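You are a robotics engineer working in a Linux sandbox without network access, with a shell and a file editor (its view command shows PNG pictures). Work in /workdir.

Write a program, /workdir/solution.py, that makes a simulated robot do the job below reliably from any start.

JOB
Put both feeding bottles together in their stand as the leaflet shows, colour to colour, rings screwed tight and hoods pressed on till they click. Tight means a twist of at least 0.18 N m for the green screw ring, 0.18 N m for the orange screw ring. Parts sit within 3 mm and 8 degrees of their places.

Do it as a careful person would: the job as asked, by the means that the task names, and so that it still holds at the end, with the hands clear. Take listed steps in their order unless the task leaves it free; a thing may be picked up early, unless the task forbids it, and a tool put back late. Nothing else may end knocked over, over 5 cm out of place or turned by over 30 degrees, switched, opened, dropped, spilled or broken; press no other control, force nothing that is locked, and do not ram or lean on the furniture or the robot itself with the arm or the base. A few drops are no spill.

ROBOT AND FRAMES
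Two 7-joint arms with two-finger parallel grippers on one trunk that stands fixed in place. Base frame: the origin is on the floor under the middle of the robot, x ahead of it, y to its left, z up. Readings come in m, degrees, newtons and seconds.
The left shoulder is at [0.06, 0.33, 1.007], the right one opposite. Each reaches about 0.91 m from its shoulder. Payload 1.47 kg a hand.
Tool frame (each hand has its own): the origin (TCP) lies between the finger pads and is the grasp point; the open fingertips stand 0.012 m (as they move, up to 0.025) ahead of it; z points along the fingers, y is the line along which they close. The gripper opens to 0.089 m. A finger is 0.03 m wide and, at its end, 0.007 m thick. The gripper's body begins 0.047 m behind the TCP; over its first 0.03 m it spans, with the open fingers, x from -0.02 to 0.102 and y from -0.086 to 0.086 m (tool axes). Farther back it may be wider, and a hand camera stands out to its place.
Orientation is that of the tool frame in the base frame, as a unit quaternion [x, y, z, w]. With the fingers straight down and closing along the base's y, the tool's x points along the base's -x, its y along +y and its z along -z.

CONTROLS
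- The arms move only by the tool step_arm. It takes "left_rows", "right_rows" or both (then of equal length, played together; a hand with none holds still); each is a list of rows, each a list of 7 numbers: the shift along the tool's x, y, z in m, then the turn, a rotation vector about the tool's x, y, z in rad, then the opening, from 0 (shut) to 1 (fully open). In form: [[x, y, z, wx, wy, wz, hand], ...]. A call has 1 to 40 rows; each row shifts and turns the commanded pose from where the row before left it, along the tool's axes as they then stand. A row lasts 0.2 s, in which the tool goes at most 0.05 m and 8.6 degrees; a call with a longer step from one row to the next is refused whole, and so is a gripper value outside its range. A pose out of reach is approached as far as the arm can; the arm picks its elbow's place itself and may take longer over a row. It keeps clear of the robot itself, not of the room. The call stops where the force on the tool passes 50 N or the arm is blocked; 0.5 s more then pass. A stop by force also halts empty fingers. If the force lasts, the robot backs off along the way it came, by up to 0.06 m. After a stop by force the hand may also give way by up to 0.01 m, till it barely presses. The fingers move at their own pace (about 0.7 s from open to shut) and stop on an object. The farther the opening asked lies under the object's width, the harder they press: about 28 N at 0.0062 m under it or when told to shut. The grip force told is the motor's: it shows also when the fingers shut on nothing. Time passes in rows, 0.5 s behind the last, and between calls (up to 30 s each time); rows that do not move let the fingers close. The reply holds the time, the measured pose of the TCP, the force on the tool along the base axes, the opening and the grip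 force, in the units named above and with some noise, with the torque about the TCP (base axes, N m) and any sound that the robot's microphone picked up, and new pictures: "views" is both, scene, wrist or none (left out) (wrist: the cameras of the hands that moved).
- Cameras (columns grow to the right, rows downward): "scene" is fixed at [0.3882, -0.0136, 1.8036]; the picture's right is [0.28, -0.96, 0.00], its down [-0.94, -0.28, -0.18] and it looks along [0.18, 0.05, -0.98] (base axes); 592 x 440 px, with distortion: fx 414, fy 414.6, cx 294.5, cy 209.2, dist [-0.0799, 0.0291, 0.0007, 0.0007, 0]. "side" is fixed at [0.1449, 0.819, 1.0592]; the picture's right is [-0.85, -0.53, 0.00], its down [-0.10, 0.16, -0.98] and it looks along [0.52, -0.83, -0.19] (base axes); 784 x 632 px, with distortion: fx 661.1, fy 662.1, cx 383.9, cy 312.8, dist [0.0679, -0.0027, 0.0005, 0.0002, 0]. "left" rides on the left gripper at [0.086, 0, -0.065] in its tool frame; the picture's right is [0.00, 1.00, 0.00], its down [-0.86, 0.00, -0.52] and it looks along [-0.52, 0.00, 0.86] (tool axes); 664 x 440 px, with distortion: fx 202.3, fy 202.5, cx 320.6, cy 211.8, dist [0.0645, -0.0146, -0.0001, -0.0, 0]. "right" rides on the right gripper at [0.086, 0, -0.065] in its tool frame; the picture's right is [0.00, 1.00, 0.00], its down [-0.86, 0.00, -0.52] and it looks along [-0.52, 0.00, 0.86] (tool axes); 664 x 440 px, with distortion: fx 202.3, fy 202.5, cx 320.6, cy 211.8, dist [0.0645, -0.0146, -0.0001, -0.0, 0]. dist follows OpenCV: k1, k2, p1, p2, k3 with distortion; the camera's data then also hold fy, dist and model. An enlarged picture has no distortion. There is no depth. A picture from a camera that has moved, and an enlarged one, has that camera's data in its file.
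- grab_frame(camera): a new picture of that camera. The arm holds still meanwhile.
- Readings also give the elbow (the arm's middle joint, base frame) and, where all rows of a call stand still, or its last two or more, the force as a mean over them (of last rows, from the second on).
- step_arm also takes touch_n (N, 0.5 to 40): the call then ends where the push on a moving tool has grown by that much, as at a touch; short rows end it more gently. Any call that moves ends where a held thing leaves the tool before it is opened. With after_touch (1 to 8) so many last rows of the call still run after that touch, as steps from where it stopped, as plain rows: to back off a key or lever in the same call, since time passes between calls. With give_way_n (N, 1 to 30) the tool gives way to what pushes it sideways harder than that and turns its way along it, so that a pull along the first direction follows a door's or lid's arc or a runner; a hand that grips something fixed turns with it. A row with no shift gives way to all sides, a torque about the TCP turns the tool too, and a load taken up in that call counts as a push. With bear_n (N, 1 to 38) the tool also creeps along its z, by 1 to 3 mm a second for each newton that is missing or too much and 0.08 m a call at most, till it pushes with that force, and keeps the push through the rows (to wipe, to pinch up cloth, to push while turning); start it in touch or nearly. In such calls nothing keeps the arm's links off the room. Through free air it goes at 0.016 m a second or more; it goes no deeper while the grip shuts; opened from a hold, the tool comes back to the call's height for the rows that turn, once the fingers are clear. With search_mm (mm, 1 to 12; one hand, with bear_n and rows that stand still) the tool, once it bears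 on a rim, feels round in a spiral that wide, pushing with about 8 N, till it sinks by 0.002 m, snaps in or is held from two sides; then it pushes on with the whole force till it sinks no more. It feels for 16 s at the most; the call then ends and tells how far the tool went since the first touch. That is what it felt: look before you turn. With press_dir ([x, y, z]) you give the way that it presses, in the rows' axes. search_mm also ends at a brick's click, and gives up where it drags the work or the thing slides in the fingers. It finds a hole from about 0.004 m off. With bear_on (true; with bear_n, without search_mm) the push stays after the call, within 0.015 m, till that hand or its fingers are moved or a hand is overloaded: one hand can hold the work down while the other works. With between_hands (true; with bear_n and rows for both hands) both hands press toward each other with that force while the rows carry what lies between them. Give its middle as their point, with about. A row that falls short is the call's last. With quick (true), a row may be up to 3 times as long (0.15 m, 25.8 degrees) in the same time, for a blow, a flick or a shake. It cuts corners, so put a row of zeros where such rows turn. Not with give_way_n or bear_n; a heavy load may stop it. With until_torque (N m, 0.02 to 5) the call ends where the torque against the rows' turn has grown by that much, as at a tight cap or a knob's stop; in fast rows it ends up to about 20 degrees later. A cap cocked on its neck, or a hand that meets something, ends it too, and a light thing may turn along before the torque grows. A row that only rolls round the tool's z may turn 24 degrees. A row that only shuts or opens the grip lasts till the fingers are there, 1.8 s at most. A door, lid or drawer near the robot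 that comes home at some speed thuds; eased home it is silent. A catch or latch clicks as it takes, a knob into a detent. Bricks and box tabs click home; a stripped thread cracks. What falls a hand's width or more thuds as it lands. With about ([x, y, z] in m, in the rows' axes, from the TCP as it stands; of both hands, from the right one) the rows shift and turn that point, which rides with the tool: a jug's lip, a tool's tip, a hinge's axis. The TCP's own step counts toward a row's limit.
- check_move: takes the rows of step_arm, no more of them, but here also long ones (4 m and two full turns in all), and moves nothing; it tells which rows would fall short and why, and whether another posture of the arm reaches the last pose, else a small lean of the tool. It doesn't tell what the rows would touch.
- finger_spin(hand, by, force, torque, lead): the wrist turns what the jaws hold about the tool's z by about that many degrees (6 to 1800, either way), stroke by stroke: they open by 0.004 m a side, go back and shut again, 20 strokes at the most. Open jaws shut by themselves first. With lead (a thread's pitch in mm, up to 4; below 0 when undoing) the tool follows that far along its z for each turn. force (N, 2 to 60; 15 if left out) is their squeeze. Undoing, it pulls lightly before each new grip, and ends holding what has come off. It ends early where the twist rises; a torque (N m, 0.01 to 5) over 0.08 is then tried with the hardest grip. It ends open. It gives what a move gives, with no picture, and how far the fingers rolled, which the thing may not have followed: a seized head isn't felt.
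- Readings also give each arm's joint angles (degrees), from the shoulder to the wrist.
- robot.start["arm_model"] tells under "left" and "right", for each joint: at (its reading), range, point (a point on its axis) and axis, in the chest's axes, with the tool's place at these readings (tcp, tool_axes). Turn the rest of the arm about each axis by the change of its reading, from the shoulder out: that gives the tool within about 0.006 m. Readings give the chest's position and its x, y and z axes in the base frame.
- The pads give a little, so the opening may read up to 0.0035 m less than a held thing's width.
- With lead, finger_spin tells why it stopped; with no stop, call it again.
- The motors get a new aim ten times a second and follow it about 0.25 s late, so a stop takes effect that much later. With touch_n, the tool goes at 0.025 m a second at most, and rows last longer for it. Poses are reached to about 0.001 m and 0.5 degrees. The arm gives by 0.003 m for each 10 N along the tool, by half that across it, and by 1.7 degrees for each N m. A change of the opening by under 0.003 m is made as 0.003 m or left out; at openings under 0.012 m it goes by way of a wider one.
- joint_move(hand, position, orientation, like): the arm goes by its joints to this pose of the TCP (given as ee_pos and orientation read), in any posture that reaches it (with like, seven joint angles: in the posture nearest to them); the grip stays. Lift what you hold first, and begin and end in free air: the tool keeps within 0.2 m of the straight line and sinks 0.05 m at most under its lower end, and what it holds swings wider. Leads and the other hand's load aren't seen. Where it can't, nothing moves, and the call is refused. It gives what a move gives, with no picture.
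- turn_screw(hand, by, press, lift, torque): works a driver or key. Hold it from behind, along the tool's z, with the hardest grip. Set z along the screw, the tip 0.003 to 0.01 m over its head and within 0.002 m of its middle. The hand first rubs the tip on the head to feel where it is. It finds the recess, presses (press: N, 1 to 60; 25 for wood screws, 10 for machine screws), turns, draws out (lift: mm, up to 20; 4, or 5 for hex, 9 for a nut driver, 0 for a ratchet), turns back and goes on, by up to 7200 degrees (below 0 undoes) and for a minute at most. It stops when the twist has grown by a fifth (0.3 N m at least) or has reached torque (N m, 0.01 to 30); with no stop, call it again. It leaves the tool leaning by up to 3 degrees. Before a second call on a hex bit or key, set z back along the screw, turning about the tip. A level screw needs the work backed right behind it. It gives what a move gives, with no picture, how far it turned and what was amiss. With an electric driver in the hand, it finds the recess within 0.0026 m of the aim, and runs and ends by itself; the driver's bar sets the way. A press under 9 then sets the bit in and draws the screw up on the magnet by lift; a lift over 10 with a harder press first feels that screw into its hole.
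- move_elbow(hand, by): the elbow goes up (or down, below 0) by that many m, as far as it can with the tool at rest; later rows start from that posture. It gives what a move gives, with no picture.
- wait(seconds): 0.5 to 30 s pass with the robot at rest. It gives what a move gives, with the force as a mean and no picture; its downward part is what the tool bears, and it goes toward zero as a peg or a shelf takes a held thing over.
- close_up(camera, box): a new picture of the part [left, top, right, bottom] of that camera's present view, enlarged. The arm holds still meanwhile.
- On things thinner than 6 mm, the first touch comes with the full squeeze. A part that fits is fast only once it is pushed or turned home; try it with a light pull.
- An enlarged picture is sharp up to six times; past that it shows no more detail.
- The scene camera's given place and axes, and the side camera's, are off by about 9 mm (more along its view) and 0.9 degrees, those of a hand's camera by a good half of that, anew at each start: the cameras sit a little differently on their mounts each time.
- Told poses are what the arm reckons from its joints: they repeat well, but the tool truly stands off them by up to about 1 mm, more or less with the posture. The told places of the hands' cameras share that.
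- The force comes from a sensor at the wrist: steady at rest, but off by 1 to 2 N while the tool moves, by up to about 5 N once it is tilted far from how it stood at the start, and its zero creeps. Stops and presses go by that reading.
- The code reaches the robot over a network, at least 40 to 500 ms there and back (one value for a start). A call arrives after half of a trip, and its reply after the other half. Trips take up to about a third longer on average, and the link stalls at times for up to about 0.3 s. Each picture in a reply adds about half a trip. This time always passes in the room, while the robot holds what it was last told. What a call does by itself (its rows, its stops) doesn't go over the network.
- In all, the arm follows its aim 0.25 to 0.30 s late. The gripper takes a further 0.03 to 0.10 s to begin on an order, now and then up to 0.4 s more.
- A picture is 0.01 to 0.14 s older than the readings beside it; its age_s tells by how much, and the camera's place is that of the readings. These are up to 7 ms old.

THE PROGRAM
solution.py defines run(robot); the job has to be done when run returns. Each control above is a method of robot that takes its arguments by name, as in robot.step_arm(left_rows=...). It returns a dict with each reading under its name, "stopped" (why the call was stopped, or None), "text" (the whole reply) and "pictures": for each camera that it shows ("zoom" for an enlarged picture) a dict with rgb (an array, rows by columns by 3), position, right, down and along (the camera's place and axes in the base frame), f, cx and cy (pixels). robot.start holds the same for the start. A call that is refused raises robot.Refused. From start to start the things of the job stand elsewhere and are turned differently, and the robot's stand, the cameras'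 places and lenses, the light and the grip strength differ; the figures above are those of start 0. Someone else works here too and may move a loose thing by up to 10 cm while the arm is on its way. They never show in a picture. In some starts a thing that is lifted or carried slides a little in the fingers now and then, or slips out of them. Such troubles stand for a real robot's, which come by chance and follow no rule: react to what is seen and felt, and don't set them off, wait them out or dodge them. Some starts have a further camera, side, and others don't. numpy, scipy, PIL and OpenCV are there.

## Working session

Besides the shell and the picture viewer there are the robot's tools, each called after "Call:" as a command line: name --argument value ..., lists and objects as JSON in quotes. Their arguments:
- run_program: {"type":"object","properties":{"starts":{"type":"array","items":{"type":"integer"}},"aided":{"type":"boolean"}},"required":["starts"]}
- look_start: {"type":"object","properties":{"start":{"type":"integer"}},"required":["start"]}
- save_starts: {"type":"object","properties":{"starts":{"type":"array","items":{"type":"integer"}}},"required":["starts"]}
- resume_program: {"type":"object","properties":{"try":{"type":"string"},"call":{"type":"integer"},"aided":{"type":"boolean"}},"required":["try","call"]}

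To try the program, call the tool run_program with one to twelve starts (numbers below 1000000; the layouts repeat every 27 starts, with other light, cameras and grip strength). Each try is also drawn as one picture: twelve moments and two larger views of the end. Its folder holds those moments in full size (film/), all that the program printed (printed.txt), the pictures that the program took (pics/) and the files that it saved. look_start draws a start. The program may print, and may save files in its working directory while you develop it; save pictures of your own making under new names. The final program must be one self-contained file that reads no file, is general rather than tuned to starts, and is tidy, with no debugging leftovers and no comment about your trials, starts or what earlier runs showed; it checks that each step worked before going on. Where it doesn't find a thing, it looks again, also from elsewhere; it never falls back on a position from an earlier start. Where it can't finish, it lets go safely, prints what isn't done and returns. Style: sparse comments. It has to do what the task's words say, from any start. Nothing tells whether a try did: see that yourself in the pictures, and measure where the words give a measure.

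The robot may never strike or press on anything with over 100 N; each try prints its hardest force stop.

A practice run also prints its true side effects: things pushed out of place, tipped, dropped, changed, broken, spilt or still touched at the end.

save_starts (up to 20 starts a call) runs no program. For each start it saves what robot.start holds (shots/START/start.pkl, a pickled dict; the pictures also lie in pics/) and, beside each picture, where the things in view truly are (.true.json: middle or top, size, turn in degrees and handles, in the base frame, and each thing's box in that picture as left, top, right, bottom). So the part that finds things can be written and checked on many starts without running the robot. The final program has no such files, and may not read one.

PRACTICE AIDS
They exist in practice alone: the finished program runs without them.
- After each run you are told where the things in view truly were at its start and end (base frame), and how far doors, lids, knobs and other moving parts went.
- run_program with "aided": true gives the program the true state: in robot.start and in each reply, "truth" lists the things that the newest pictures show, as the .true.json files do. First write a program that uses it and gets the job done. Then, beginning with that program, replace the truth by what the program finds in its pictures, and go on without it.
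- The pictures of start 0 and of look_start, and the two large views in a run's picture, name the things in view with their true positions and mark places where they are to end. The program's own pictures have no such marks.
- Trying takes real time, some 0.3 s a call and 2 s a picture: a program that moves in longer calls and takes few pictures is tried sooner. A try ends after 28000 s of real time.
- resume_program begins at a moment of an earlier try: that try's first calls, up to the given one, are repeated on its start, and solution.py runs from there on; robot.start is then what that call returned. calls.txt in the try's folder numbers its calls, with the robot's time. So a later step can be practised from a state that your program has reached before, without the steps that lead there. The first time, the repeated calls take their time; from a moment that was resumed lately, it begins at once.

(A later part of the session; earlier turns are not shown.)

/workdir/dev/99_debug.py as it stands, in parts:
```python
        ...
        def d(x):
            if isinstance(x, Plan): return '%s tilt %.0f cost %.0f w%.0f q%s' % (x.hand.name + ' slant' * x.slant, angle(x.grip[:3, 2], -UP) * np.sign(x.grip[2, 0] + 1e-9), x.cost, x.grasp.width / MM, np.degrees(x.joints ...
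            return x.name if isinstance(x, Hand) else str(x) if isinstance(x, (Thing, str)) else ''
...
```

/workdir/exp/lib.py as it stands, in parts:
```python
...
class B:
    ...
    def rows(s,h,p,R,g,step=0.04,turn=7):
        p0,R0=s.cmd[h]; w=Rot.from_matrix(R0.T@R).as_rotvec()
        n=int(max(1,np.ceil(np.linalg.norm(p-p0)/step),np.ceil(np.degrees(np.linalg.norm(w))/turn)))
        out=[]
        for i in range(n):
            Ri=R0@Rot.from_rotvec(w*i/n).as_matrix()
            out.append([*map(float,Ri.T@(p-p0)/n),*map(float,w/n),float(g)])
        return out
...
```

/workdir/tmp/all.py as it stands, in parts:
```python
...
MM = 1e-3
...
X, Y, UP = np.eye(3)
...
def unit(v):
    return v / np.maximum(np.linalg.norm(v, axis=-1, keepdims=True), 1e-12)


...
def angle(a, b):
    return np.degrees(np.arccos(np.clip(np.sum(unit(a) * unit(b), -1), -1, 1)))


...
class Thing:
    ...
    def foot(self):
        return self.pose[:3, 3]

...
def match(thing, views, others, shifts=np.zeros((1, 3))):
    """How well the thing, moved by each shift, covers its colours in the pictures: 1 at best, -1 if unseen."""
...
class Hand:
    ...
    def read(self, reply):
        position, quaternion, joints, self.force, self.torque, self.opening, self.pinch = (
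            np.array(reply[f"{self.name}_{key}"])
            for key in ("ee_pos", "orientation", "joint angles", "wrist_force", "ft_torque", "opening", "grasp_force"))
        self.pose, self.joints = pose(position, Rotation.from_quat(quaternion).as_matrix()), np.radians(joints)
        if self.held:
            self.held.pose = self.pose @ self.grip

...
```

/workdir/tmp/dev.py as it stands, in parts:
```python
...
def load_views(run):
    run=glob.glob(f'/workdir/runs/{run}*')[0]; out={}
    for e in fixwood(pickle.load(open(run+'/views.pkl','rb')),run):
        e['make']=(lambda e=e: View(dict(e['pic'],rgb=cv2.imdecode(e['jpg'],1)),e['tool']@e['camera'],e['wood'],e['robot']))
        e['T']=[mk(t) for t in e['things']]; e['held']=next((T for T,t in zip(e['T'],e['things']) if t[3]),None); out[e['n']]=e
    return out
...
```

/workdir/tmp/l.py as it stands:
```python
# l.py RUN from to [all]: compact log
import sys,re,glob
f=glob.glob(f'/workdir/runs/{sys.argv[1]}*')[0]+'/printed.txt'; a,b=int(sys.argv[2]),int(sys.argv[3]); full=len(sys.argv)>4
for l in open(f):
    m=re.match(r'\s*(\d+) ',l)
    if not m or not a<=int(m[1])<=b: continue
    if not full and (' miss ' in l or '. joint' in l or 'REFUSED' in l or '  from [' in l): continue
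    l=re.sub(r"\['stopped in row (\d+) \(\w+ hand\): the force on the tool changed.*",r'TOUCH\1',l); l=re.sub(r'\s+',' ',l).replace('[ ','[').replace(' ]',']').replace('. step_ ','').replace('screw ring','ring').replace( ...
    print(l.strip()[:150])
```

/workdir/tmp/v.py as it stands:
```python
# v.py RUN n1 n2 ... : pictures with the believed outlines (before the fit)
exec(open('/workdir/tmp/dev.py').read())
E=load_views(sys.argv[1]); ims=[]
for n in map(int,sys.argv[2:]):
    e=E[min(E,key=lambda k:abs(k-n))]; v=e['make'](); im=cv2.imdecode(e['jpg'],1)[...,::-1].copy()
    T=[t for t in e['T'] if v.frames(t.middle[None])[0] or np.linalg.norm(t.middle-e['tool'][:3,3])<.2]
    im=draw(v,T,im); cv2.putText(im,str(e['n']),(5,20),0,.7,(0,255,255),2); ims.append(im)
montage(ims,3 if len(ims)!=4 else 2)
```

```bash
cd /workdir && cat src/40_survey.py src/20_shapes.py
```

```text
# ---------------------------------------------------------------- surveying the table

CELL, TALLEST, FRONT, FAINT = 0.005, 0.27, 0.37, 0.15
GRID = np.stack(np.meshgrid(np.arange(0.2, 1.15, CELL), np.arange(-0.8, 0.7, CELL), [TABLE], indexing="ij"), -1)[:, :, 0]


def leaning(shape, degrees):
    """The shape on the table with its axis tilted this far and its weight over the origin."""
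    axes = turn(Y, degrees)
    return pose((-axes[0, 2] * shape.balance, 0, TABLE - (shape.cloud @ axes[2]).min()), axes)


def resting_ways(shape):
    """The attitudes in which a shape stays on the table, its base first."""
    if not isinstance(shape, Lathe):
        return [pose((0, 0, TABLE))]
    rim = np.vstack([shape.starts, shape.starts * (-1, 1)])
    leans = []
    for *normal, depth in ConvexHull(rim).equations:
        feet = rim[np.abs(rim @ normal + depth) < 1e-6]
        side = (feet - (0, shape.balance)) @ (-normal[1], normal[0])
        if normal[0] > -1e-6 and side.min() < -2 * MM and side.max() > 2 * MM and np.ptp(side) > 0.2 * shape.height:
            leans.append(abs(np.degrees(np.arctan2(normal[0], -normal[1]))))
    return [leaning(shape, lean) for lean in sorted(leans)]


def wood_colour(view):
    """The commonest colour of the table right before the robot."""
    near = GRID[(np.abs(GRID[..., :2] - (0.48, -0.03)) < (0.1, 0.25)).all(-1)]
    return np.median(chroma(sample(view.image, view.project(near[view.frames(near)]))), 0)


def best_views(views, point, count):
    framed = [view for view in views if view.frames(point + lattice(*[(-0.02, 0.02)] * 3, 0)[:, :3]).all()]
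    return sorted(framed, key=lambda view: np.linalg.norm(view.eye - point))[:count]


def blobs(views, thing, count):
    """Places on the table over which the thing's main paint gathers in all views."""
    points = GRID + UP * (thing.centre[2] - TABLE)
    paint = "white" if thing.kind == "bottle" else thing.colour
    framed = [view.frames(points) for view in views]
    total = sum(seen * view.tint(points, paint) for view, seen in zip(views, framed))
    cover, size = (total / np.maximum(sum(framed), 1.3)) ** 2, min(thing.shape.radius, 0.045) / CELL
    score = ndimage.uniform_filter(cover, int(2 * size)) - 1.3 * ndimage.uniform_filter(cover, int(3.5 * size))
    score = ndimage.gaussian_filter(score, 1)
    peaks = (score == ndimage.maximum_filter(score, 9)) & (score > 0.01) & (np.hypot(*GRID.T[:2]).T < 1)
    return GRID[peaks][np.argsort(-score[peaks])[:count]] - UP * TABLE


def sweep(views, thing, count):
    """Places on the table at which the thing's outline shows in the nearest views, whatever the light does to its colour."""
    steps, found = np.arange(-15, 15) * 2 * MM, []
    shifts = lattice(steps, steps, [0], 0)[:, :3]
    for place in lattice(np.arange(0.36, 0.95, 0.06), np.arange(-0.54, 0.55, 0.06), [0], 0)[:, :3]:
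        near = best_views(views, thing.middle + place, 3)
        if len(near) > 1:
            scores = contour(thing.at(shifted(thing.pose, place)), near, [], shifts)
            found.append((scores.max(), place + shifts[scores.argmax()]))
    return [place for _, place in sorted(found, key=merit, reverse=True)[:count]]


def settle(thing, views, others, span):
    """Search round the thing's place on the table, coarsely first; the score and the thing so moved."""
    turning = thing.kind == "rack" or abs(thing.axis[2]) < 0.99
    for turns in (range(-84, 85, 12), (-8, -4, 0, 4, 8), (-2, 0, 2)):
        score, thing = search(thing, views, others, thing.centre, turns if turning else [0], span)
        span /= 3.5
        if score < FAINT:
            break
    return score, thing


def refine(thing, views, others, spread=3):
    """Fit a thing that rests on the table; one that lies may also turn and rock."""
    lying = abs(thing.axis[2]) < 0.9999
    return fit_thing(thing, views, others, (spread, spread, 2, 5, 5, 5) if lying else (spread, spread, 0, 0, 0, 0))


def rated(thing, support, views, others):
    """One figure for colours and edges, and the thing; what few views show may be a picture on a leaflet."""
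    edges = contour(thing, views, others)[0]
    garish = np.mean([view.tint(thing.cloud, "garish") for view in views])
    likeness = max(match(thing, views, others)[0], 0.5 * ramp(edges, 0.65, 0.85) * ramp(garish, 0.2, 0.06))
    return np.sqrt(likeness) * support ** 2 * ramp(edges, 0, 0.55) * min(1, (1 + len(views)) / 4), thing


def sightings(thing, views, known, guesses):
    """The places near the guessed poses where the thing may rest, each with a rating."""
    found = []
    for guess in map(thing.at, guesses):
        near = best_views(views, guess.middle, 4)
        if near and not any(overlap(guess, other) for other in known):
            score, settled = settle(guess, near, known, 0.018)
            if thing.kind == "rack":
                found.append((max(score, 0) ** 4.5 * min(1, (1 + len(near)) / 4), settled))
                continue
            for trial, likely in ((settled, score > FAINT), (guess, contour(guess, near, known)[0] > 0.3)):
                if likely:
                    found.append(rated(*refine(trial, near, known), near, known))
    return found


def seat_pose(part, stack):
    return shifted(stack.pose, SEATS[part.kind] * UP)


def seated(part, stack, within, fall=0):
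    miss = part.middle - part.at(seat_pose(part, stack)).middle
    return max(np.hypot(*miss[:2]), miss[2] - fall, -miss[2] / 2) < within and angle(part.axis, UP) < 2 * within / MM


def next_kind(stack):
    return [*SEATS, None][len(stack.shape.layers) - 1] if stack.kind == "stack" else None


def tumble(part, views, known, tilts, shifts, upright=0):
    """The part tilted any way by one of these angles and shifted, so that it best covers its colours."""
    best = 0, part
    for tilt in tilts:
        for heading in np.linspace(0, 360, int(max(18 * np.sin(np.radians(tilt)), 8 if tilt % 180 else 1)), endpoint=False):
            tilted = about(part.centre, turn(part.pose[:3, :3] @ turn(UP, heading) @ X, tilt)) @ part.pose
            scores = match(part.at(tilted), views, known, shifts) - upright * tilt
            best = max(best, (scores.max(), part.at(shifted(tilted, shifts[scores.argmax()]))), key=merit)
    return best[1]


def perch(part, stack, views, known):
    """The ways in which the part may sit on the stack, seated or askew, each with a rating."""
    seat = part.at(seat_pose(part, stack))
    near, steps = best_views(views, seat.middle, 4), np.arange(-4, 5) * 3 * MM
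    if not near:
        return []
    askew = tumble(seat, near, known, (0, 12, 25, 40), lattice(steps, steps, np.arange(6) * 4 * MM, 0)[:, :3], 0.002)
    return [rated(*fit_thing(trial, near, known, (3, 3, 3, 6, 6, 0)), near, known) for trial in (seat, askew)]


def lodgings(part, views, known):
    """The ways in which a fallen part may have lodged on or against other things, each with a rating."""
    shifts, found = lattice(*[np.arange(-3, 4) * MM] * 3, 0)[:, :3], []
    for height in (0.018, 0.05, 0.085):
        level = pose((0, 0, TABLE + height - part.shape.balance))
        guesses = [part.at(shifted(level, place)) for place in blobs(views, part.at(level), 8)]
        for guess in [guess for guess in guesses if not any(overlap(guess, other) for other in known)][:3]:
            if near := best_views(views, guess.middle, 3):
                for tilts, step in ((range(0, 181, 20), 5), ((0, 8, 16), 2), ((0, 4, 8), 1)):
                    guess = tumble(guess, near, known, tilts, step * shifts)
                guess, support = fit_thing(guess, near, known, (2, 2, 2, 5, 5, 5))
                if min(gap_to(known, guess.cloud, 0).min(), guess.cloud[:, 2].min() - TABLE) > -2.5 * MM:
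                    found.append(rated(guess, 0.9 * support, near, known))
    return found


def overlap(thing, other):
    spacing = np.linalg.norm((thing.middle - other.middle)[:2])
    if thing.kind != other.kind == "stack":
        return spacing < 0.036 and thing.cloud[:, 2].min() < TABLE + 0.007
    return spacing < 0.022


def conflict(thing, other):
    if thing.kind == other.kind == "stack":
        return abs(np.linalg.norm(thing.foot - other.foot) - SPACING) > 7 * MM
    return overlap(thing, other)


def locate(wanted, views, known, thorough=False):
    """Give the wanted things the best-rated places that nothing else has taken; if thorough, also toppled or discoloured."""
    known, found = list(known), []

    def suits(trial, thing):
        return thing.pose is None and str(thing) == str(trial) and not any(conflict(trial, other) for other in known)

    for thing in {str(thing): thing for thing in wanted}.values():
        # A vent tube rocks on its flange, and may be propped up by a neighbour.
        propped = [leaning(thing.shape, lean) for lean in (88, 102) if thing.kind == "vent tube"]
        ways = resting_ways(thing.shape)[:None if thorough else 1] + propped
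        ways += [pose(axes=turn(UP, 180)) @ way for way in ways if abs(way[2, 2]) < 0.99]
        guesses = [shifted(way, place) for way in ways for place in blobs(views, thing.at(way), 10)]
        if thorough and thing.kind not in ("rack", "vent tube"):
            guesses += [shifted(ways[0], place) for place in sweep(views, thing.at(ways[0]), 12)]
        found += sightings(thing, views, known, guesses)
    for thing in wanted:
        if thing.last is not None:
            steps = np.arange(-3, 4) * 0.03 if thing.kind == "stack" else [0]
            found += sightings(thing, views, known, shifted(thing.last, lattice(steps, steps, [0], 0)[:, :3]))
            found += [way for stack in known if next_kind(stack) == thing.kind for way in perch(thing, stack, views, known)]
            if thing.kind in SEATS and not any(rating > 0.5 and suits(trial, thing) for rating, trial in found):
                found += lodgings(thing, views, known)
    for rating, trial in sorted(found, key=merit, reverse=True):
        thing = next((thing for thing in wanted if suits(trial, thing)), None)
        if thing and rating > (0.18 if thorough else 0.3):
            thing.pose = trial.pose
            known.append(thing)


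def unexplained(view, things):
    """Two maps of the picture: bare wood, and what is neither wood, nor the robot, nor one of the things."""
    taken = np.zeros(view.size[::-1], np.uint8)
    for thing in things:
        outline = cv2.convexHull(np.clip(view.project(thing.cloud), -5e3, 5e3).astype(np.int32))
        cv2.fillConvexPoly(taken, outline, 1)
    for *centre, radius in np.vstack([view.robot, TRUNK]):
        depth = (centre - view.eye) @ view.axes[:, 2]
        if depth > radius:
            cv2.circle(taken, view.project(np.array(centre)).astype(int).tolist(), int(1.4 * view.f * radius / depth), 1, -1)
    taken = cv2.dilate(taken, np.ones((11, 11), np.uint8)) > 0
    patches, _ = ndimage.label(ndimage.binary_opening(view.paints["wood"] > 102, iterations=2) | taken)
    wood = (patches > 0) & (np.bincount(patches.ravel())[patches] > 8000)
    return np.stack([wood & ~taken, ~wood & ~taken], -1).astype(np.uint8)


def clutter_heights(views, things):
    """How high everything else on the table may stand over each cell of the grid."""
    maps = [unexplained(view, things) for view in views]

    def filled(cells, level, witnesses):
        points, cells = GRID[cells] + UP * level, cells.copy()
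        wood, strange = sum(view.frames(points)[:, None] * sample(found, view.project(points))
                            for view, found in zip(views, maps)).T
        cells[cells] = (wood < 0.5) & (strange > witnesses - 0.5)
        return ndimage.binary_opening(cells, np.ones((3, 3)))

    standing = filled(GRID[..., 0] > FRONT, 0, 2)
    groups, _ = ndimage.label(standing)
    wide = [k for k, box in enumerate(ndimage.find_objects(groups), 1) if (box[1].stop - box[1].start) * CELL > 0.28]
    # The wide ones are leaflets, which lean back from their front edge.
    leaflets = np.maximum.accumulate(np.isin(groups, wide), 0)
    heights = np.minimum(1.75 * CELL * np.cumsum(leaflets, 0), TALLEST)
    standing &= ~leaflets
    for level in np.arange(0.01, TALLEST, 0.01):
        heights[standing] = np.maximum(heights[standing], level)
        overhang = filled(ndimage.binary_dilation(standing, np.ones((3, 3))), level, 2) if level < 0.07 else False
        standing = filled(standing, level, 0) | overhang
    return heights


# ---------------------------------------------------------------- shapes and things

def sample(image, uv):
    """Bilinear lookup at any array of (column, row) places."""
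    flat = uv.reshape(-1, 2).astype(np.float32)
    padded = np.zeros((len(flat) // 256 + 1, 256, 2), np.float32)
    padded.reshape(-1, 2)[:len(flat)] = flat
    found = cv2.remap(image, padded, None, cv2.INTER_LINEAR, borderMode=cv2.BORDER_REPLICATE)
    return found.reshape(-1, *image.shape[2:])[:len(flat)].reshape(uv.shape[:-1] + image.shape[2:])


class Lathe:
    """A solid of revolution about z. The profile's rows are r, z in mm and the paint from there on.

    With `creases`, its sharp rims count as edges even where both their faces show."""

    CELL, BORDER = 0.5 * MM, 0.03

    def __init__(self, *profile, creases=False):
        self.creases = creases
        self.paints = np.array([row[2] for row in itertools.accumulate(
            profile, lambda last, row: row if len(row) == 3 else (*row, last[2]))])
        self.starts = np.array([row[:2] for row in profile]) * MM
        self.steps = np.roll(self.starts, -1, 0) - self.starts
        self.normals = unit(self.steps[:, ::-1] * (1, -1))
        self.radius, self.height = self.starts.max(0)
        self.reach = np.hypot(self.radius, self.height / 2)
        self.real = self.starts[:, 0] + self.steps[:, 0] / 2 > 0
        r, z = np.meshgrid(np.arange(0, self.radius + self.BORDER, self.CELL),
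                           np.arange(-self.BORDER, self.height + self.BORDER, self.CELL))
        offset = np.stack([r, z], -1)[..., None, :] - self.starts
        share = np.clip(np.sum(offset * self.steps, -1) / np.sum(self.steps ** 2, -1), 0, 1)
        gaps = np.where(self.real, np.linalg.norm(offset - share[..., None] * self.steps, axis=-1), 1)
        level = (offset[..., 1] < 0) != (offset[..., 1] < self.steps[:, 1])
        behind = np.sum(offset * self.normals, -1) * self.steps[:, 1] < 0
        inside = np.sum(level & behind & self.real, -1) % 2
        self.field = (gaps.min(-1) * (1 - 2 * inside)).astype(np.float32)
        self.nearest = gaps.argmin(-1)
        self.balance = np.sum(inside * r * z) / np.sum(inside * r)
        rz = np.vstack([np.linspace(a, a + step, int(np.linalg.norm(step) / 0.012) + 1, endpoint=False)
                        for a, step, normal in zip(self.starts, self.steps, self.normals) if normal[0] >= 0])
        self.cloud = np.vstack([np.insert(rz, 1, 0, 1) @ turn(UP, degrees) for degrees in range(0, 360, 30)])

    def cells(self, points):
        return np.stack([np.hypot(points[..., 0], points[..., 1]), points[..., 2] + self.BORDER], -1) / self.CELL

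    def distance(self, points):
        cells = self.cells(points)
        within = np.clip(cells, 0, np.array(self.field.shape[::-1]) - 1)
        return sample(self.field, within) + 0.7 * self.CELL * np.linalg.norm(cells - within, axis=-1)

    def paint(self, points):
        r, z = np.clip(np.rint(self.cells(points)).astype(int), 0, np.array(self.field.shape[::-1]) - 1).T
        return self.paints[self.nearest[z, r]]

    def outline(self, eye):
        """Points on the rims and flanks that show as edges from the eye: place, tangent, outward side, paint."""
        def spun(rz, azimuth):
            r, z, azimuth = np.broadcast_arrays(rz[..., 0], rz[..., 1], azimuth)
            return np.stack([r * np.cos(azimuth), r * np.sin(azimuth), z], -1).reshape(-1, 3)

        found = []
        for i in np.flatnonzero(self.real):
            start, step, normal = self.starts[i], self.steps[i], self.normals[i]
            graze = (start @ normal - normal[1] * eye[2]) / (normal[0] * np.hypot(*eye[:2]) + 1e-12)
            count = int(np.linalg.norm(step) / (2.5 * MM))
            if abs(graze) < 1 and count and normal[0] > 0:
                places = start + step * (np.arange(count)[:, None] + 0.5) / count
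                azimuth = np.arctan2(eye[1], eye[0]) + np.arccos(graze) * np.array([[-1], [1]])
                found.append((spun(places, azimuth), spun(step + 0 * places, azimuth),
                              spun(normal + 0 * places, azimuth), [self.paints[i]] * (2 * count)))
            azimuth = np.arange(0, 2 * np.pi, 2.5 * MM / max(start[0], MM))
            rim, before = spun(start, azimuth), self.normals[i - 1]
            faces = [np.sum(spun(n, azimuth) * (eye - rim), 1) > 0 for n in (before, normal)]
            if before[0] * normal[1] - before[1] * normal[0] > 0.05 and start[0] > 0:
                edge, side = faces[0] | faces[1] if self.creases else faces[0] != faces[1], before + normal
                paint = np.where(faces[0], self.paints[i - 1], self.paints[i])
            else:
                edge = faces[0] & faces[1] & ({self.paints[i - 1], self.paints[i]} == {"own", "white"})
                side, paint = step * (1 if self.paints[i] == "white" else -1), np.full(len(rim), "own")
            found.append((rim[edge], np.cross(UP, rim)[edge], spun(side, azimuth)[edge], paint[edge]))
        return [np.concatenate(column) for column in zip(*found)]


class Blocks:
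    """A union of boxes; the rows are their middles and sizes in mm."""

    def __init__(self, *rows):
        rows = np.array(rows) * MM
        self.middles, self.halves = rows[:, :3], rows[:, 3:] / 2
        corner = (np.abs(self.middles) + self.halves).max(0)
        self.radius, self.height = np.hypot(*corner[:2]), corner[2]
        self.reach, self.balance = np.hypot(self.radius, self.height / 2), self.height
        self.cloud = np.vstack(self.middles + self.halves * lattice(*[(-1, 1)] * 3, 0)[:, None, :3])

    def distance(self, points):
        beyond = np.abs(points[..., None, :] - self.middles) - self.halves
        return (np.linalg.norm(np.maximum(beyond, 0), axis=-1) + np.minimum(beyond.max(-1), 0)).min(-1)

    def paint(self, points):
        return np.full(len(points), "white")


class Pile:
    """A socket and the parts on it, each posed in the socket's frame."""

    def __init__(self, *layers):
        self.layers, self.cloud = layers, np.vstack([layer.cloud for layer in layers])
        self.radius, self.balance = layers[0].shape.radius, layers[0].shape.balance
        self.height = max(layer.foot[2] + layer.shape.height for layer in layers)
        self.reach = np.hypot(self.radius, self.height / 2)

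    def distance(self, points):
        return np.min([layer.distance(points) for layer in self.layers], 0)

    def paint(self, points):
        nearest = np.argmin([layer.distance(points) for layer in self.layers], 0)
        return np.array([layer.paint(points) for layer in self.layers])[nearest, np.arange(len(points))]

    def outline(self, eye):
        # A bottle has play in its socket, so the socket counts only while it is empty.
        return [np.concatenate(column) for column in zip(*(layer.outline(eye) for layer in self.layers[1:] or self.layers))]


SHAPES = {
    "bottle": Lathe((0, 0, "own"), (25.5, 0), (27, 2), (27, 10.5, "white"), (27, 79.8, "own"), (27, 91, "white"),
                    (24.9, 97.7), (19.6, 103), (19.6, 110), (20.7, 110.1), (20.7, 118), (17, 118), (17, 3), (0, 3)),
    "vent tube": Lathe((0, 0, "own"), (3.3, 0), (4, 1), (4, 43.6), (16.5, 53.8), (16.5, 59), (20.4, 59), (20.4, 62.4),
                       (10.5, 62.4), (10.5, 71.8), (9, 74.4), (0, 74.4), creases=True),
    "teat": Lathe((14, 0, "own"), (20.2, 0), (20.2, 1.9), (15.6, 1.9), (15.6, 15.4), (13.2, 20.6), (5, 29.5), (5.7, 34),
                  (6.3, 37.5), (4, 42), (0, 42), (0, 24), (14, 15)),
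    "screw ring": Lathe((21, 0, "own"), (26, 0), (27.4, 1), (27.4, 12.2), (24.1, 14), (24.1, 19), (22.6, 21),
                        (16.5, 21), (16.5, 17.7), (21, 17.7)),
    "hood": Lathe((24.6, 0, "own"), (27.5, 0), (27.5, 30), (21.6, 44.7), (18.4, 48.4), (14, 50), (0, 50), (0, 48),
                  (15, 48), (24.6, 29)),
    "socket": Lathe((28, 8, "own"), (33.5, 8), (32.2, 34), (28.9, 34)),
    "plate": Blocks((0, 0, 4, 180, 88, 8)),
    "rack": Blocks((0, 0, 2, 132, 72, 4), (0, 0, 67, 120, 50, 4), (-58, 0, 34, 4, 50, 68), (58, 0, 34, 4, 50, 68)),
}
PAINTS = {"vent tube": "blue", "teat": "tan"}
# The leaflet's steps, each with the height over the table at which the part's foot comes to rest.
SEATS = {"bottle": 0.010, "vent tube": 0.068, "teat": 0.131, "screw ring": 0.1215, "hood": 0.131}
PITCH, THREAD, SPACING = 4 * MM, 6 * MM, 92 * MM


class Thing:
    """A shape with its pose, which is None while the thing has yet to be found."""

    def __init__(self, kind, colour, T=None, shape=None):
        self.kind, self.colour, self.shape = kind, colour, shape or SHAPES[kind]
        self.pose, self.last = T, None

    def __str__(self):
        return f"{self.colour} {self.kind}"

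    @property
    def foot(self):
        return self.pose[:3, 3]

    @property
    def axis(self):
        return self.pose[:3, 2]

    @property
    def middle(self):
        return self.foot + self.axis * self.shape.height / 2

    @property
    def centre(self):
        """The centre of weight."""
        return self.foot + self.axis * self.shape.balance

    @property
    def cloud(self):
        return apply(self.pose, self.shape.cloud)

    def at(self, T):
        return Thing(self.kind, self.colour, T, self.shape)

    def lose(self):
        if self.pose is not None:
            self.pose, self.last = None, self.pose

    def local(self, points):
        return (points - self.foot) @ inverse(self.pose[:3, :3]).T

    def distance(self, points):
        return self.shape.distance(self.local(points))

    def paint(self, points):
        paints = self.shape.paint(self.local(points))
        return np.where(paints == "own", self.colour, paints)

    def outline(self, eye):
        points, tangents, sides, paints = self.shape.outline(self.local(eye))
        axes = self.pose[:3, :3].T
        return apply(self.pose, points), tangents @ axes, sides @ axes, np.where(paints == "own", self.colour, paints)


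def gap_to(things, points, within):
    """Distance from the points to the nearest of the things, told only up to `within`."""
    gap = np.array(np.broadcast_to(within, points.shape[:-1]), float)
    for thing in things:
        near = np.sum((points - thing.middle) ** 2, -1) < (thing.shape.reach + within) ** 2
        if near.any():
            gap[near] = np.minimum(gap[near], thing.distance(points[near]))
    return gap
```

```bash
cd /workdir && cat > tmp/t65.py <<'E'
# believed stack places at each inspect, relative to their median
exec(open('/workdir/tmp/dev.py').read())
import re
for run in sys.argv[1:]:
    E=load_views(run); L=open(f'/workdir/runs/{run}/printed.txt').read().split('\n'); rows=collections.defaultdict(list)
    for l in L:
        m=re.match(r'\s*(\d+)\s+> inspect (\w+) (.*) (\w+) stack',l)
        if m:
            e=E[min(k for k in E if k>int(m[1]))]
            st=[t for t in e['T'] if t.kind=='stack' and t.colour==m[4]][0]
            look=e['tool']@e['camera']; d=unit((st.foot-look[:3,3])*(1,1,0))
            rows[m[4]].append((m[3].split()[1][:4]+m[2][0],st.foot[:2],d[:2],angle(look[:3,2],-UP)))
    for c,R in rows.items():
        med=np.median([r[1] for r in R],0)
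        print(run[-3:],c[0],' | '.join('%s %3.0f d%5.1f s%5.1f'%(r[0],r[3],(r[1]-med)@r[2]/MM,np.cross(r[2],r[1]-med)/MM) for r in R))
E
python tmp/t65.py $(ls -d runs/032_* | xargs -n1 basename) 2>&1 | grep -v Warn; grep -h -A2 "> inspect .* vent" runs/032_*/printed.txt | grep fit | cut -c1-100
```

```text
  print(run[-3:],c[0],' | '.join('%s %3.0f d%5.1f s%5.1f'%(r[0],r[3],(r[1]-med)@r[2]/MM,np.cross(r[2],r[1]-med)/MM) for r in R))
152 g bottr  31 d -0.1 s -0.0 | ventl 106 d  0.4 s  1.4 | teatr  28 d  0.0 s  0.0 | screr  15 d -0.1 s -0.4 | hoodr  31 d  1.0 s -0.4
152 o bottr  31 d  0.4 s -0.2 | ventr 105 d -1.8 s -0.6 | teatr  33 d  0.8 s -0.2 | screl  16 d  0.9 s -0.8 | hoodl  16 d  0.7 s -0.8
153 g bottr  31 d 16.7 s 25.2 | ventl 106 d 31.7 s  8.5 | ventr 106 d -3.8 s  2.2 | teatl  31 d -2.9 s -1.4 | screr  15 d -0.5 s -0.0 | hoodr  16 d -1.8 s -1.2
153 o bottr  31 d 16.5 s 25.4 | ventr  59 d -0.4 s  0.0 | teatr  30 d  1.5 s -0.8 | screl  16 d -0.7 s -0.4 | hoodr  30 d -0.4 s -1.6
154 g bottr  31 d  0.5 s  0.5 | ventl  90 d  0.7 s -0.1 | teatr  24 d -0.0 s -0.2 | screr  16 d -0.2 s  0.1 | hoodr  30 d -0.4 s  0.1
154 o bottr  16 d  0.5 s  0.2 | ventl 105 d  1.1 s  0.3 | teatr  15 d  0.0 s  0.0 | screr  15 d -0.3 s -0.4 | hoodr  17 d -0.1 s -0.6
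155 g bottr  16 d  0.4 s  1.6 | ventl 107 d  0.9 s -0.2 | teatr   1 d  0.0 s  0.0 | screr   1 d  0.1 s -0.6 | hoodr   2 d  0.4 s -1.2
155 o bottr  16 d  0.3 s  0.3 | ventl 104 d  2.1 s -1.1 | teatr  16 d  0.0 s  0.0 | screr  18 d -0.2 s -0.4 | hoodr  16 d  0.9 s -1.8
156 g bottr  16 d -0.5 s  0.3 | ventl 106 d  0.4 s  0.3 | teatl  29 d  0.6 s -0.2 | screl  15 d  0.8 s  0.3 | hoodl  31 d  0.3 s -0.6
156 o bottl  30 d  1.2 s  0.8 | ventl 103 d -1.0 s -0.1 | teatr  30 d  0.0 s  0.0 | screr  16 d -0.4 s -0.0 | hoodl  31 d  0.0 s -0.1
158 g bottr  16 d  0.7 s -0.5 | ventl 106 d -0.5 s  0.6 | teatr  16 d  0.0 s  0.0 | screr  16 d -0.3 s -0.0 | hoodr  17 d  0.8 s -0.1
158 o bottr  31 d  0.9 s -0.0 | ventl 103 d  1.9 s -0.4 | teatr  32 d  0.0 s  0.0 | screl  31 d  0.4 s -0.5 | hoodr  33 d  0.5 s  1.4
159 g bottl   2 d  0.1 s  0.1 | ventl 105 d -0.7 s  0.2 | teatl  16 d  0.0 s -0.1 | screl  16 d -0.3 s -0.1 | hoodl  17 d -0.2 s -0.1
159 o bottl  31 d  0.6 s  0.0 | ventr  59 d  1.2 s -0.9 | teatl  31 d  0.3 s  0.1 | screl  12 d -0.3 s  0.4 | hoodl  31 d  0.0 s -0.0
140    fit blue vent tube sup 0.91 n 112 mv [0.  0.6 1.6] 0.2 
172    fit blue vent tube sup 0.56 n 86 mv [-1.  -0.6  1.7] 2.8 
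141    fit blue vent tube sup 0.66 n 89 mv [-0.4 -1.1 -0.7] 3.2 
267    fit blue vent tube sup 0.90 n 99 mv [ 4.6 -2.5 -0.2] 1.1 
337    fit blue vent tube sup 0.98 n 107 mv [-0.3 -0.   0. ] 0.4 
143    fit blue vent tube sup 0.95 n 114 mv [-0.2  0.7  1.3] 0.4 
192    fit blue vent tube sup 0.95 n 111 mv [-1.2  0.8  1.9] 0.3 
146    fit blue vent tube sup 0.93 n 109 mv [ 0.5 -1.5  1.6] 0.5 
174    fit blue vent tube sup 0.98 n 110 mv [-0.1 -1.   1.9] 0.1 
151    fit blue vent tube sup 0.83 n 109 mv [-0.3 -1.1  1.4] 0.3 
213    fit blue vent tube sup 0.95 n 111 mv [0.7 1.1 1.7] 0.1 
140    fit blue vent tube sup 0.91 n 111 mv [ 0.1 -1.   1.6] 0.6 
168    fit blue vent tube sup 0.92 n 111 mv [-0.2  0.4  1.6] 0.3 
145    fit blue vent tube sup 0.95 n 110 mv [-0.4 -0.1  0.8] 1.1 
177    fit blue vent tube sup 0.96 n 114 mv [ 0.5 -0.4  0.8] 0.4 
```

```bash
cd /workdir && python tmp/l.py 032_start156 152 172 all | cut -c1-190; grep -h "> pick" runs/032_*/printed.txt | grep vent | cut -c1-70
```

```text
152 l 2 [643.8 97.4 971.1] F [-0.9 1.1 0.3] Tz 0.14 op 18.4 0.0
153 . joint l [644.1 97.5 1011.1] F [-0.9 1.2 0.4] Tz 0.15 op 18.4 0.1 dq 0
154 . joint l [636.1 115.6 949.2] F [-0.5 0.4 0.6] Tz 0.06 op 18.4 0.0 dq 1
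155 . joint l [706.9 149.1 1000.1] F [-0.6 0.2 0.] Tz 0.00 op 18.4 0.0 dq 1
156 . joint l [745.5 138.2 900.5] F [-0.3 0.1 -0.5] Tz 0.00 op 18.4 0.1 dq 1
158 fit vent sup 0.89 n 185 mv [1.1 0.7 -3.4] 6.0
159 l 16 [747.7 140.8 822.3] F [-0.5 0.2 0.2] Tz 0.01 op 18.4 0.0
159 miss [-0.1 0.3 0.3] 0.29
160 fit vent sup 0.97 n 178 mv [0.4 0.1 -2.4] 0.1
161 l 1 [748.4 140.4 818.2] F [-0.6 0.2 -0.2] Tz 0.02 op 18.4 0.0
162 l 19 [760.1 139.9 768.5] F [-0.5 0.4 0.4] Tz 0.01 op 18.4 0.0 TOUCH19
162 !! TROUBLE stopped in row 19 (left hand): the force on the tool changed by as much as was asked; the commanded pose now lies on the row's line, as
162 > recover
163 l 11 [747.1 140.1 819.4] F [-0.4 0.2 -0.1] Tz 0.01 op 18.4 0.1
163 miss [-1.1 -0.5 -0.2] 0.78
164 l 15 [745.2 140.6 967.7] F [-0.5 0.1 0.1] Tz 0.02 op 18.4 0.1
164 miss [-1.9 0.5 -0.1] 0.49
164 > add vent tube orange stack
164 > relocate vent orange stack left tilt -75 cost 17 w8 q[19, 41, -3, 74, 0, 50, 104]
164 > pick left tilt -75 cost 17 w8 q[19, 41, -3, 74, 0, 50, 104] vent
165 l 2 [745.3 140.6 967.7] F [-0.3 0.2 0.1] Tz 0.01 op 18.4 0.0
166 . joint l [745.3 131.3 899.3] F [-0.5 0.1 0.2] Tz 0.01 op 18.4 0.0 dq 1
168 fit vent sup 0.91 n 174 mv [0.2 -0.2 1.8] 0.3
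169 l 16 [746.1 131. 820.8] F [-0.4 0.2 0.] Tz 0.01 op 18.4 0.1
169 miss [0. -0. -0.6] 0.18
170 fit vent sup 0.84 n 103 mv [-0.3 0.4 -0.6] 0.4
171 l 1 [746.1 130.9 821.2] F [-0.5 0.1 0.] Tz 0.02 op 18.4 0.0
172 l 17 [758. 131.3 771.8] F [-0.5 0.3 -0.3] Tz 0.01 op 18.4 0.1
172 miss [0.4 0.6 -0.2] 0.20
111  > pick left tilt -75 cost 17 w41 q[44, 5, 0, 123, 1, 52, 20] blue
140  > pick right tilt -75 cost 17 w41 q[40, 43, 1, 66, -2, 71, -41] b
111  > pick left tilt -75 cost 34 w41 q[27, 51, -3, 57, 0, 57, 99] blu
181  > pick right tilt -10 cost 42 w21 q[29, 41, 1, 48, -5, 89, -45] b
239  > pick right tilt -75 cost 18 w41 q[22, 1, 0, 127, 1, 52, 67] blu
309  > pick right tilt 90 cost 35 w21 q[32, 47, 5, 63, 16, 61, -111] b
111  > pick left tilt -60 cost 26 w41 q[1, 24, 3, 100, 18, 44, -56] bl
143   > pick left tilt -45 cost 19 w41 q[2, 54, 4, 55, 25, 50, -30] bl
164  > pick left tilt -75 cost 17 w41 q[20, 31, 0, 85, 0, 64, 5] blue 
116  > pick left tilt -75 cost 19 w41 q[23, 30, 3, 87, -1, 63, -102] b
146  > pick left tilt -75 cost 34 w41 q[11, 12, 1, 118, -3, 36, -88] b
123  > pick left tilt -75 cost 18 w41 q[11, -6, -1, 135, 0, 50, -129] 
151   > pick left tilt 75 cost 6 w8 q[18, 43, -1, 71, -9, 54, -68] blu
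164   > pick left tilt -75 cost 17 w8 q[19, 41, -3, 74, 0, 50, 104] bl
186  > pick left tilt -75 cost 21 w41 q[13, -7, 0, 136, -1, 52, -32] b
110  > pick left tilt -75 cost 17 w41 q[28, -2, 0, 131, 0, 51, 23] blu
140  > pick left tilt -75 cost 17 w41 q[33, 9, 0, 118, 0, 53, -28] blu
117  > pick left tilt -75 cost 20 w41 q[-10, 19, 0, 105, 1, 57, -13] b
145  > pick right tilt 90 cost 31 w41 q[24, 58, 3, 43, 8, 67, -45] blu
```

```bash
cd /workdir && python tmp/v.py 032_start152 140 165 168 172 && python tmp/l.py 032_start152 168 200 all | grep -v "miss\|joint" | cut -c1-130
```

```text
168 fit vent sup 0.89 n 85 mv [-0.1 0.3 0.3] 0.3
168 fit vent sup 0.86 n 85 mv [-0.3 0.8 0.8] 0.4
169 r 2 [626.2 -126. 891.5] F [0.3 0.1 0.6] Tz 0.06 op 51.9 0.0
170 r 4 [624.9 -126.7 936.2] F [0.3 -0.1 0.1] Tz 0.05 op 51.9 0.0
171 r 3 [625.9 -126.4 971.2] F [0.1 0. 0.] Tz 0.02 op 51.9 0.0
171 > inspect right vent orange stack
172 fit vent sup 0.56 n 86 mv [-1. -0.6 1.7] 2.8
172 rating 0.10
172 > add teat green stack
172 > pick right tilt 0 cost 0 w31 q[27, -1, 0, 130, 0, 51, -3] teat
173 r 2 [625.1 -126.6 971.7] F [0.3 0. 0.3] Tz 0.04 op 41.0 0.0
176 fit teat sup 0.99 n 89 mv [0.3 -0.7 0.] 0.0
177 r 17 [450. -135.6 817.6] F [0.2 0.1 0.2] Tz 0.02 op 41.0 0.1
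178 fit teat sup 0.97 n 78 mv [-0.2 -0. 0.] 0.0
179 r 1 [449.9 -135.6 817.8] F [0.1 -0.1 0.3] Tz 0.02 op 41.0 0.0
180 r 17 [450.2 -135.3 769.1] F [0.2 -0.1 0.2] Tz 0.01 op 41.0 0.1
181 r 2 [450.2 -135.2 769.5] F [0.3 0. 0.7] Tz 0.02 op 28.1 2.5
182 r 2 [450.2 -135.2 769.5] F [0.3 -0.1 0.8] Tz 0.02 op 28.1 3.0
183 r 10 [450. -135.2 814.1] F [0.2 -0.2 -0.1] Tz 0.01 op 28.1 2.4
184 r 4 [450.4 -135.8 869.8] F [0.3 0. -0.2] Tz 0.02 op 28.1 2.1
185 fit teat sup 0.98 n 46 mv [-0.3 -0.1 -0.4] 0.2
185 fit teat sup 0.93 n 45 mv [1.5 0.9 0.1] 0.0
185 > seat right green stack
188 fit teat sup 0.91 n 46 mv [0. 0.1 0.] 0.1
188 fit teat sup 0.93 n 44 mv [-0.2 -0.2 -0.8] 2.3
188 fit green stack sup 0.86 n 310 mv [-1.9 1. 0.] 0.0
189 r 1 [614.3 -24.1 980.2] F [0.1 -0.2 0.] Tz 0.02 op 28.1 2.5
190 r 2 [614.3 -24.5 924.] F [0.1 0.2 0.6] Tz 0.02 op 28.1 2.5
191 fit teat sup 0.93 n 45 mv [0. 0. -0.1] 0.2
191 fit teat sup 0.95 n 44 mv [0.2 0.1 -0.3] 3.1
191 fit green stack sup 0.85 n 235 mv [0.6 -0.3 0.] 0.0
192 r 1 [614.9 -25.2 920.] F [0.2 -0.1 0.1] Tz 0.02 op 28.1 2.4
193 r 25 [614.6 -25.3 899.9] F [0.4 0. 0.8] Tz 0.01 op 31.2 10.6 TOUCH22
194 fit teat sup 0.95 n 44 mv [0.3 0.1 0.6] 0.6
194 fit teat sup 0.95 n 44 mv [0.6 0.3 1.] 0.2
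195 r 2 [614.5 -25.4 899.9] F [0.2 -0.1 0.1] Tz 0.02 op 42.9 0.1
196 r 4 [614.1 -25.7 945.1] F [0.1 -0.1 -0.1] Tz 0.01 op 42.9 0.1
197 r 3 [613.9 -25.4 980.1] F [0.3 -0.2 0.] Tz 0.01 op 42.9 0.1
197 > inspect right teat green stack
198 fit teat sup 1.00 n 84 mv [0.3 1. 2.4] 0.9
198 > add teat orange stack
198 > pick right tilt 0 cost 0 w31 q[34, 18, 0, 106, 0, 57, -11] teat
199 r 2 [614.1 -25.4 980.1] F [0.1 -0.1 0.1] Tz 0.01 op 42.9 0.0
```

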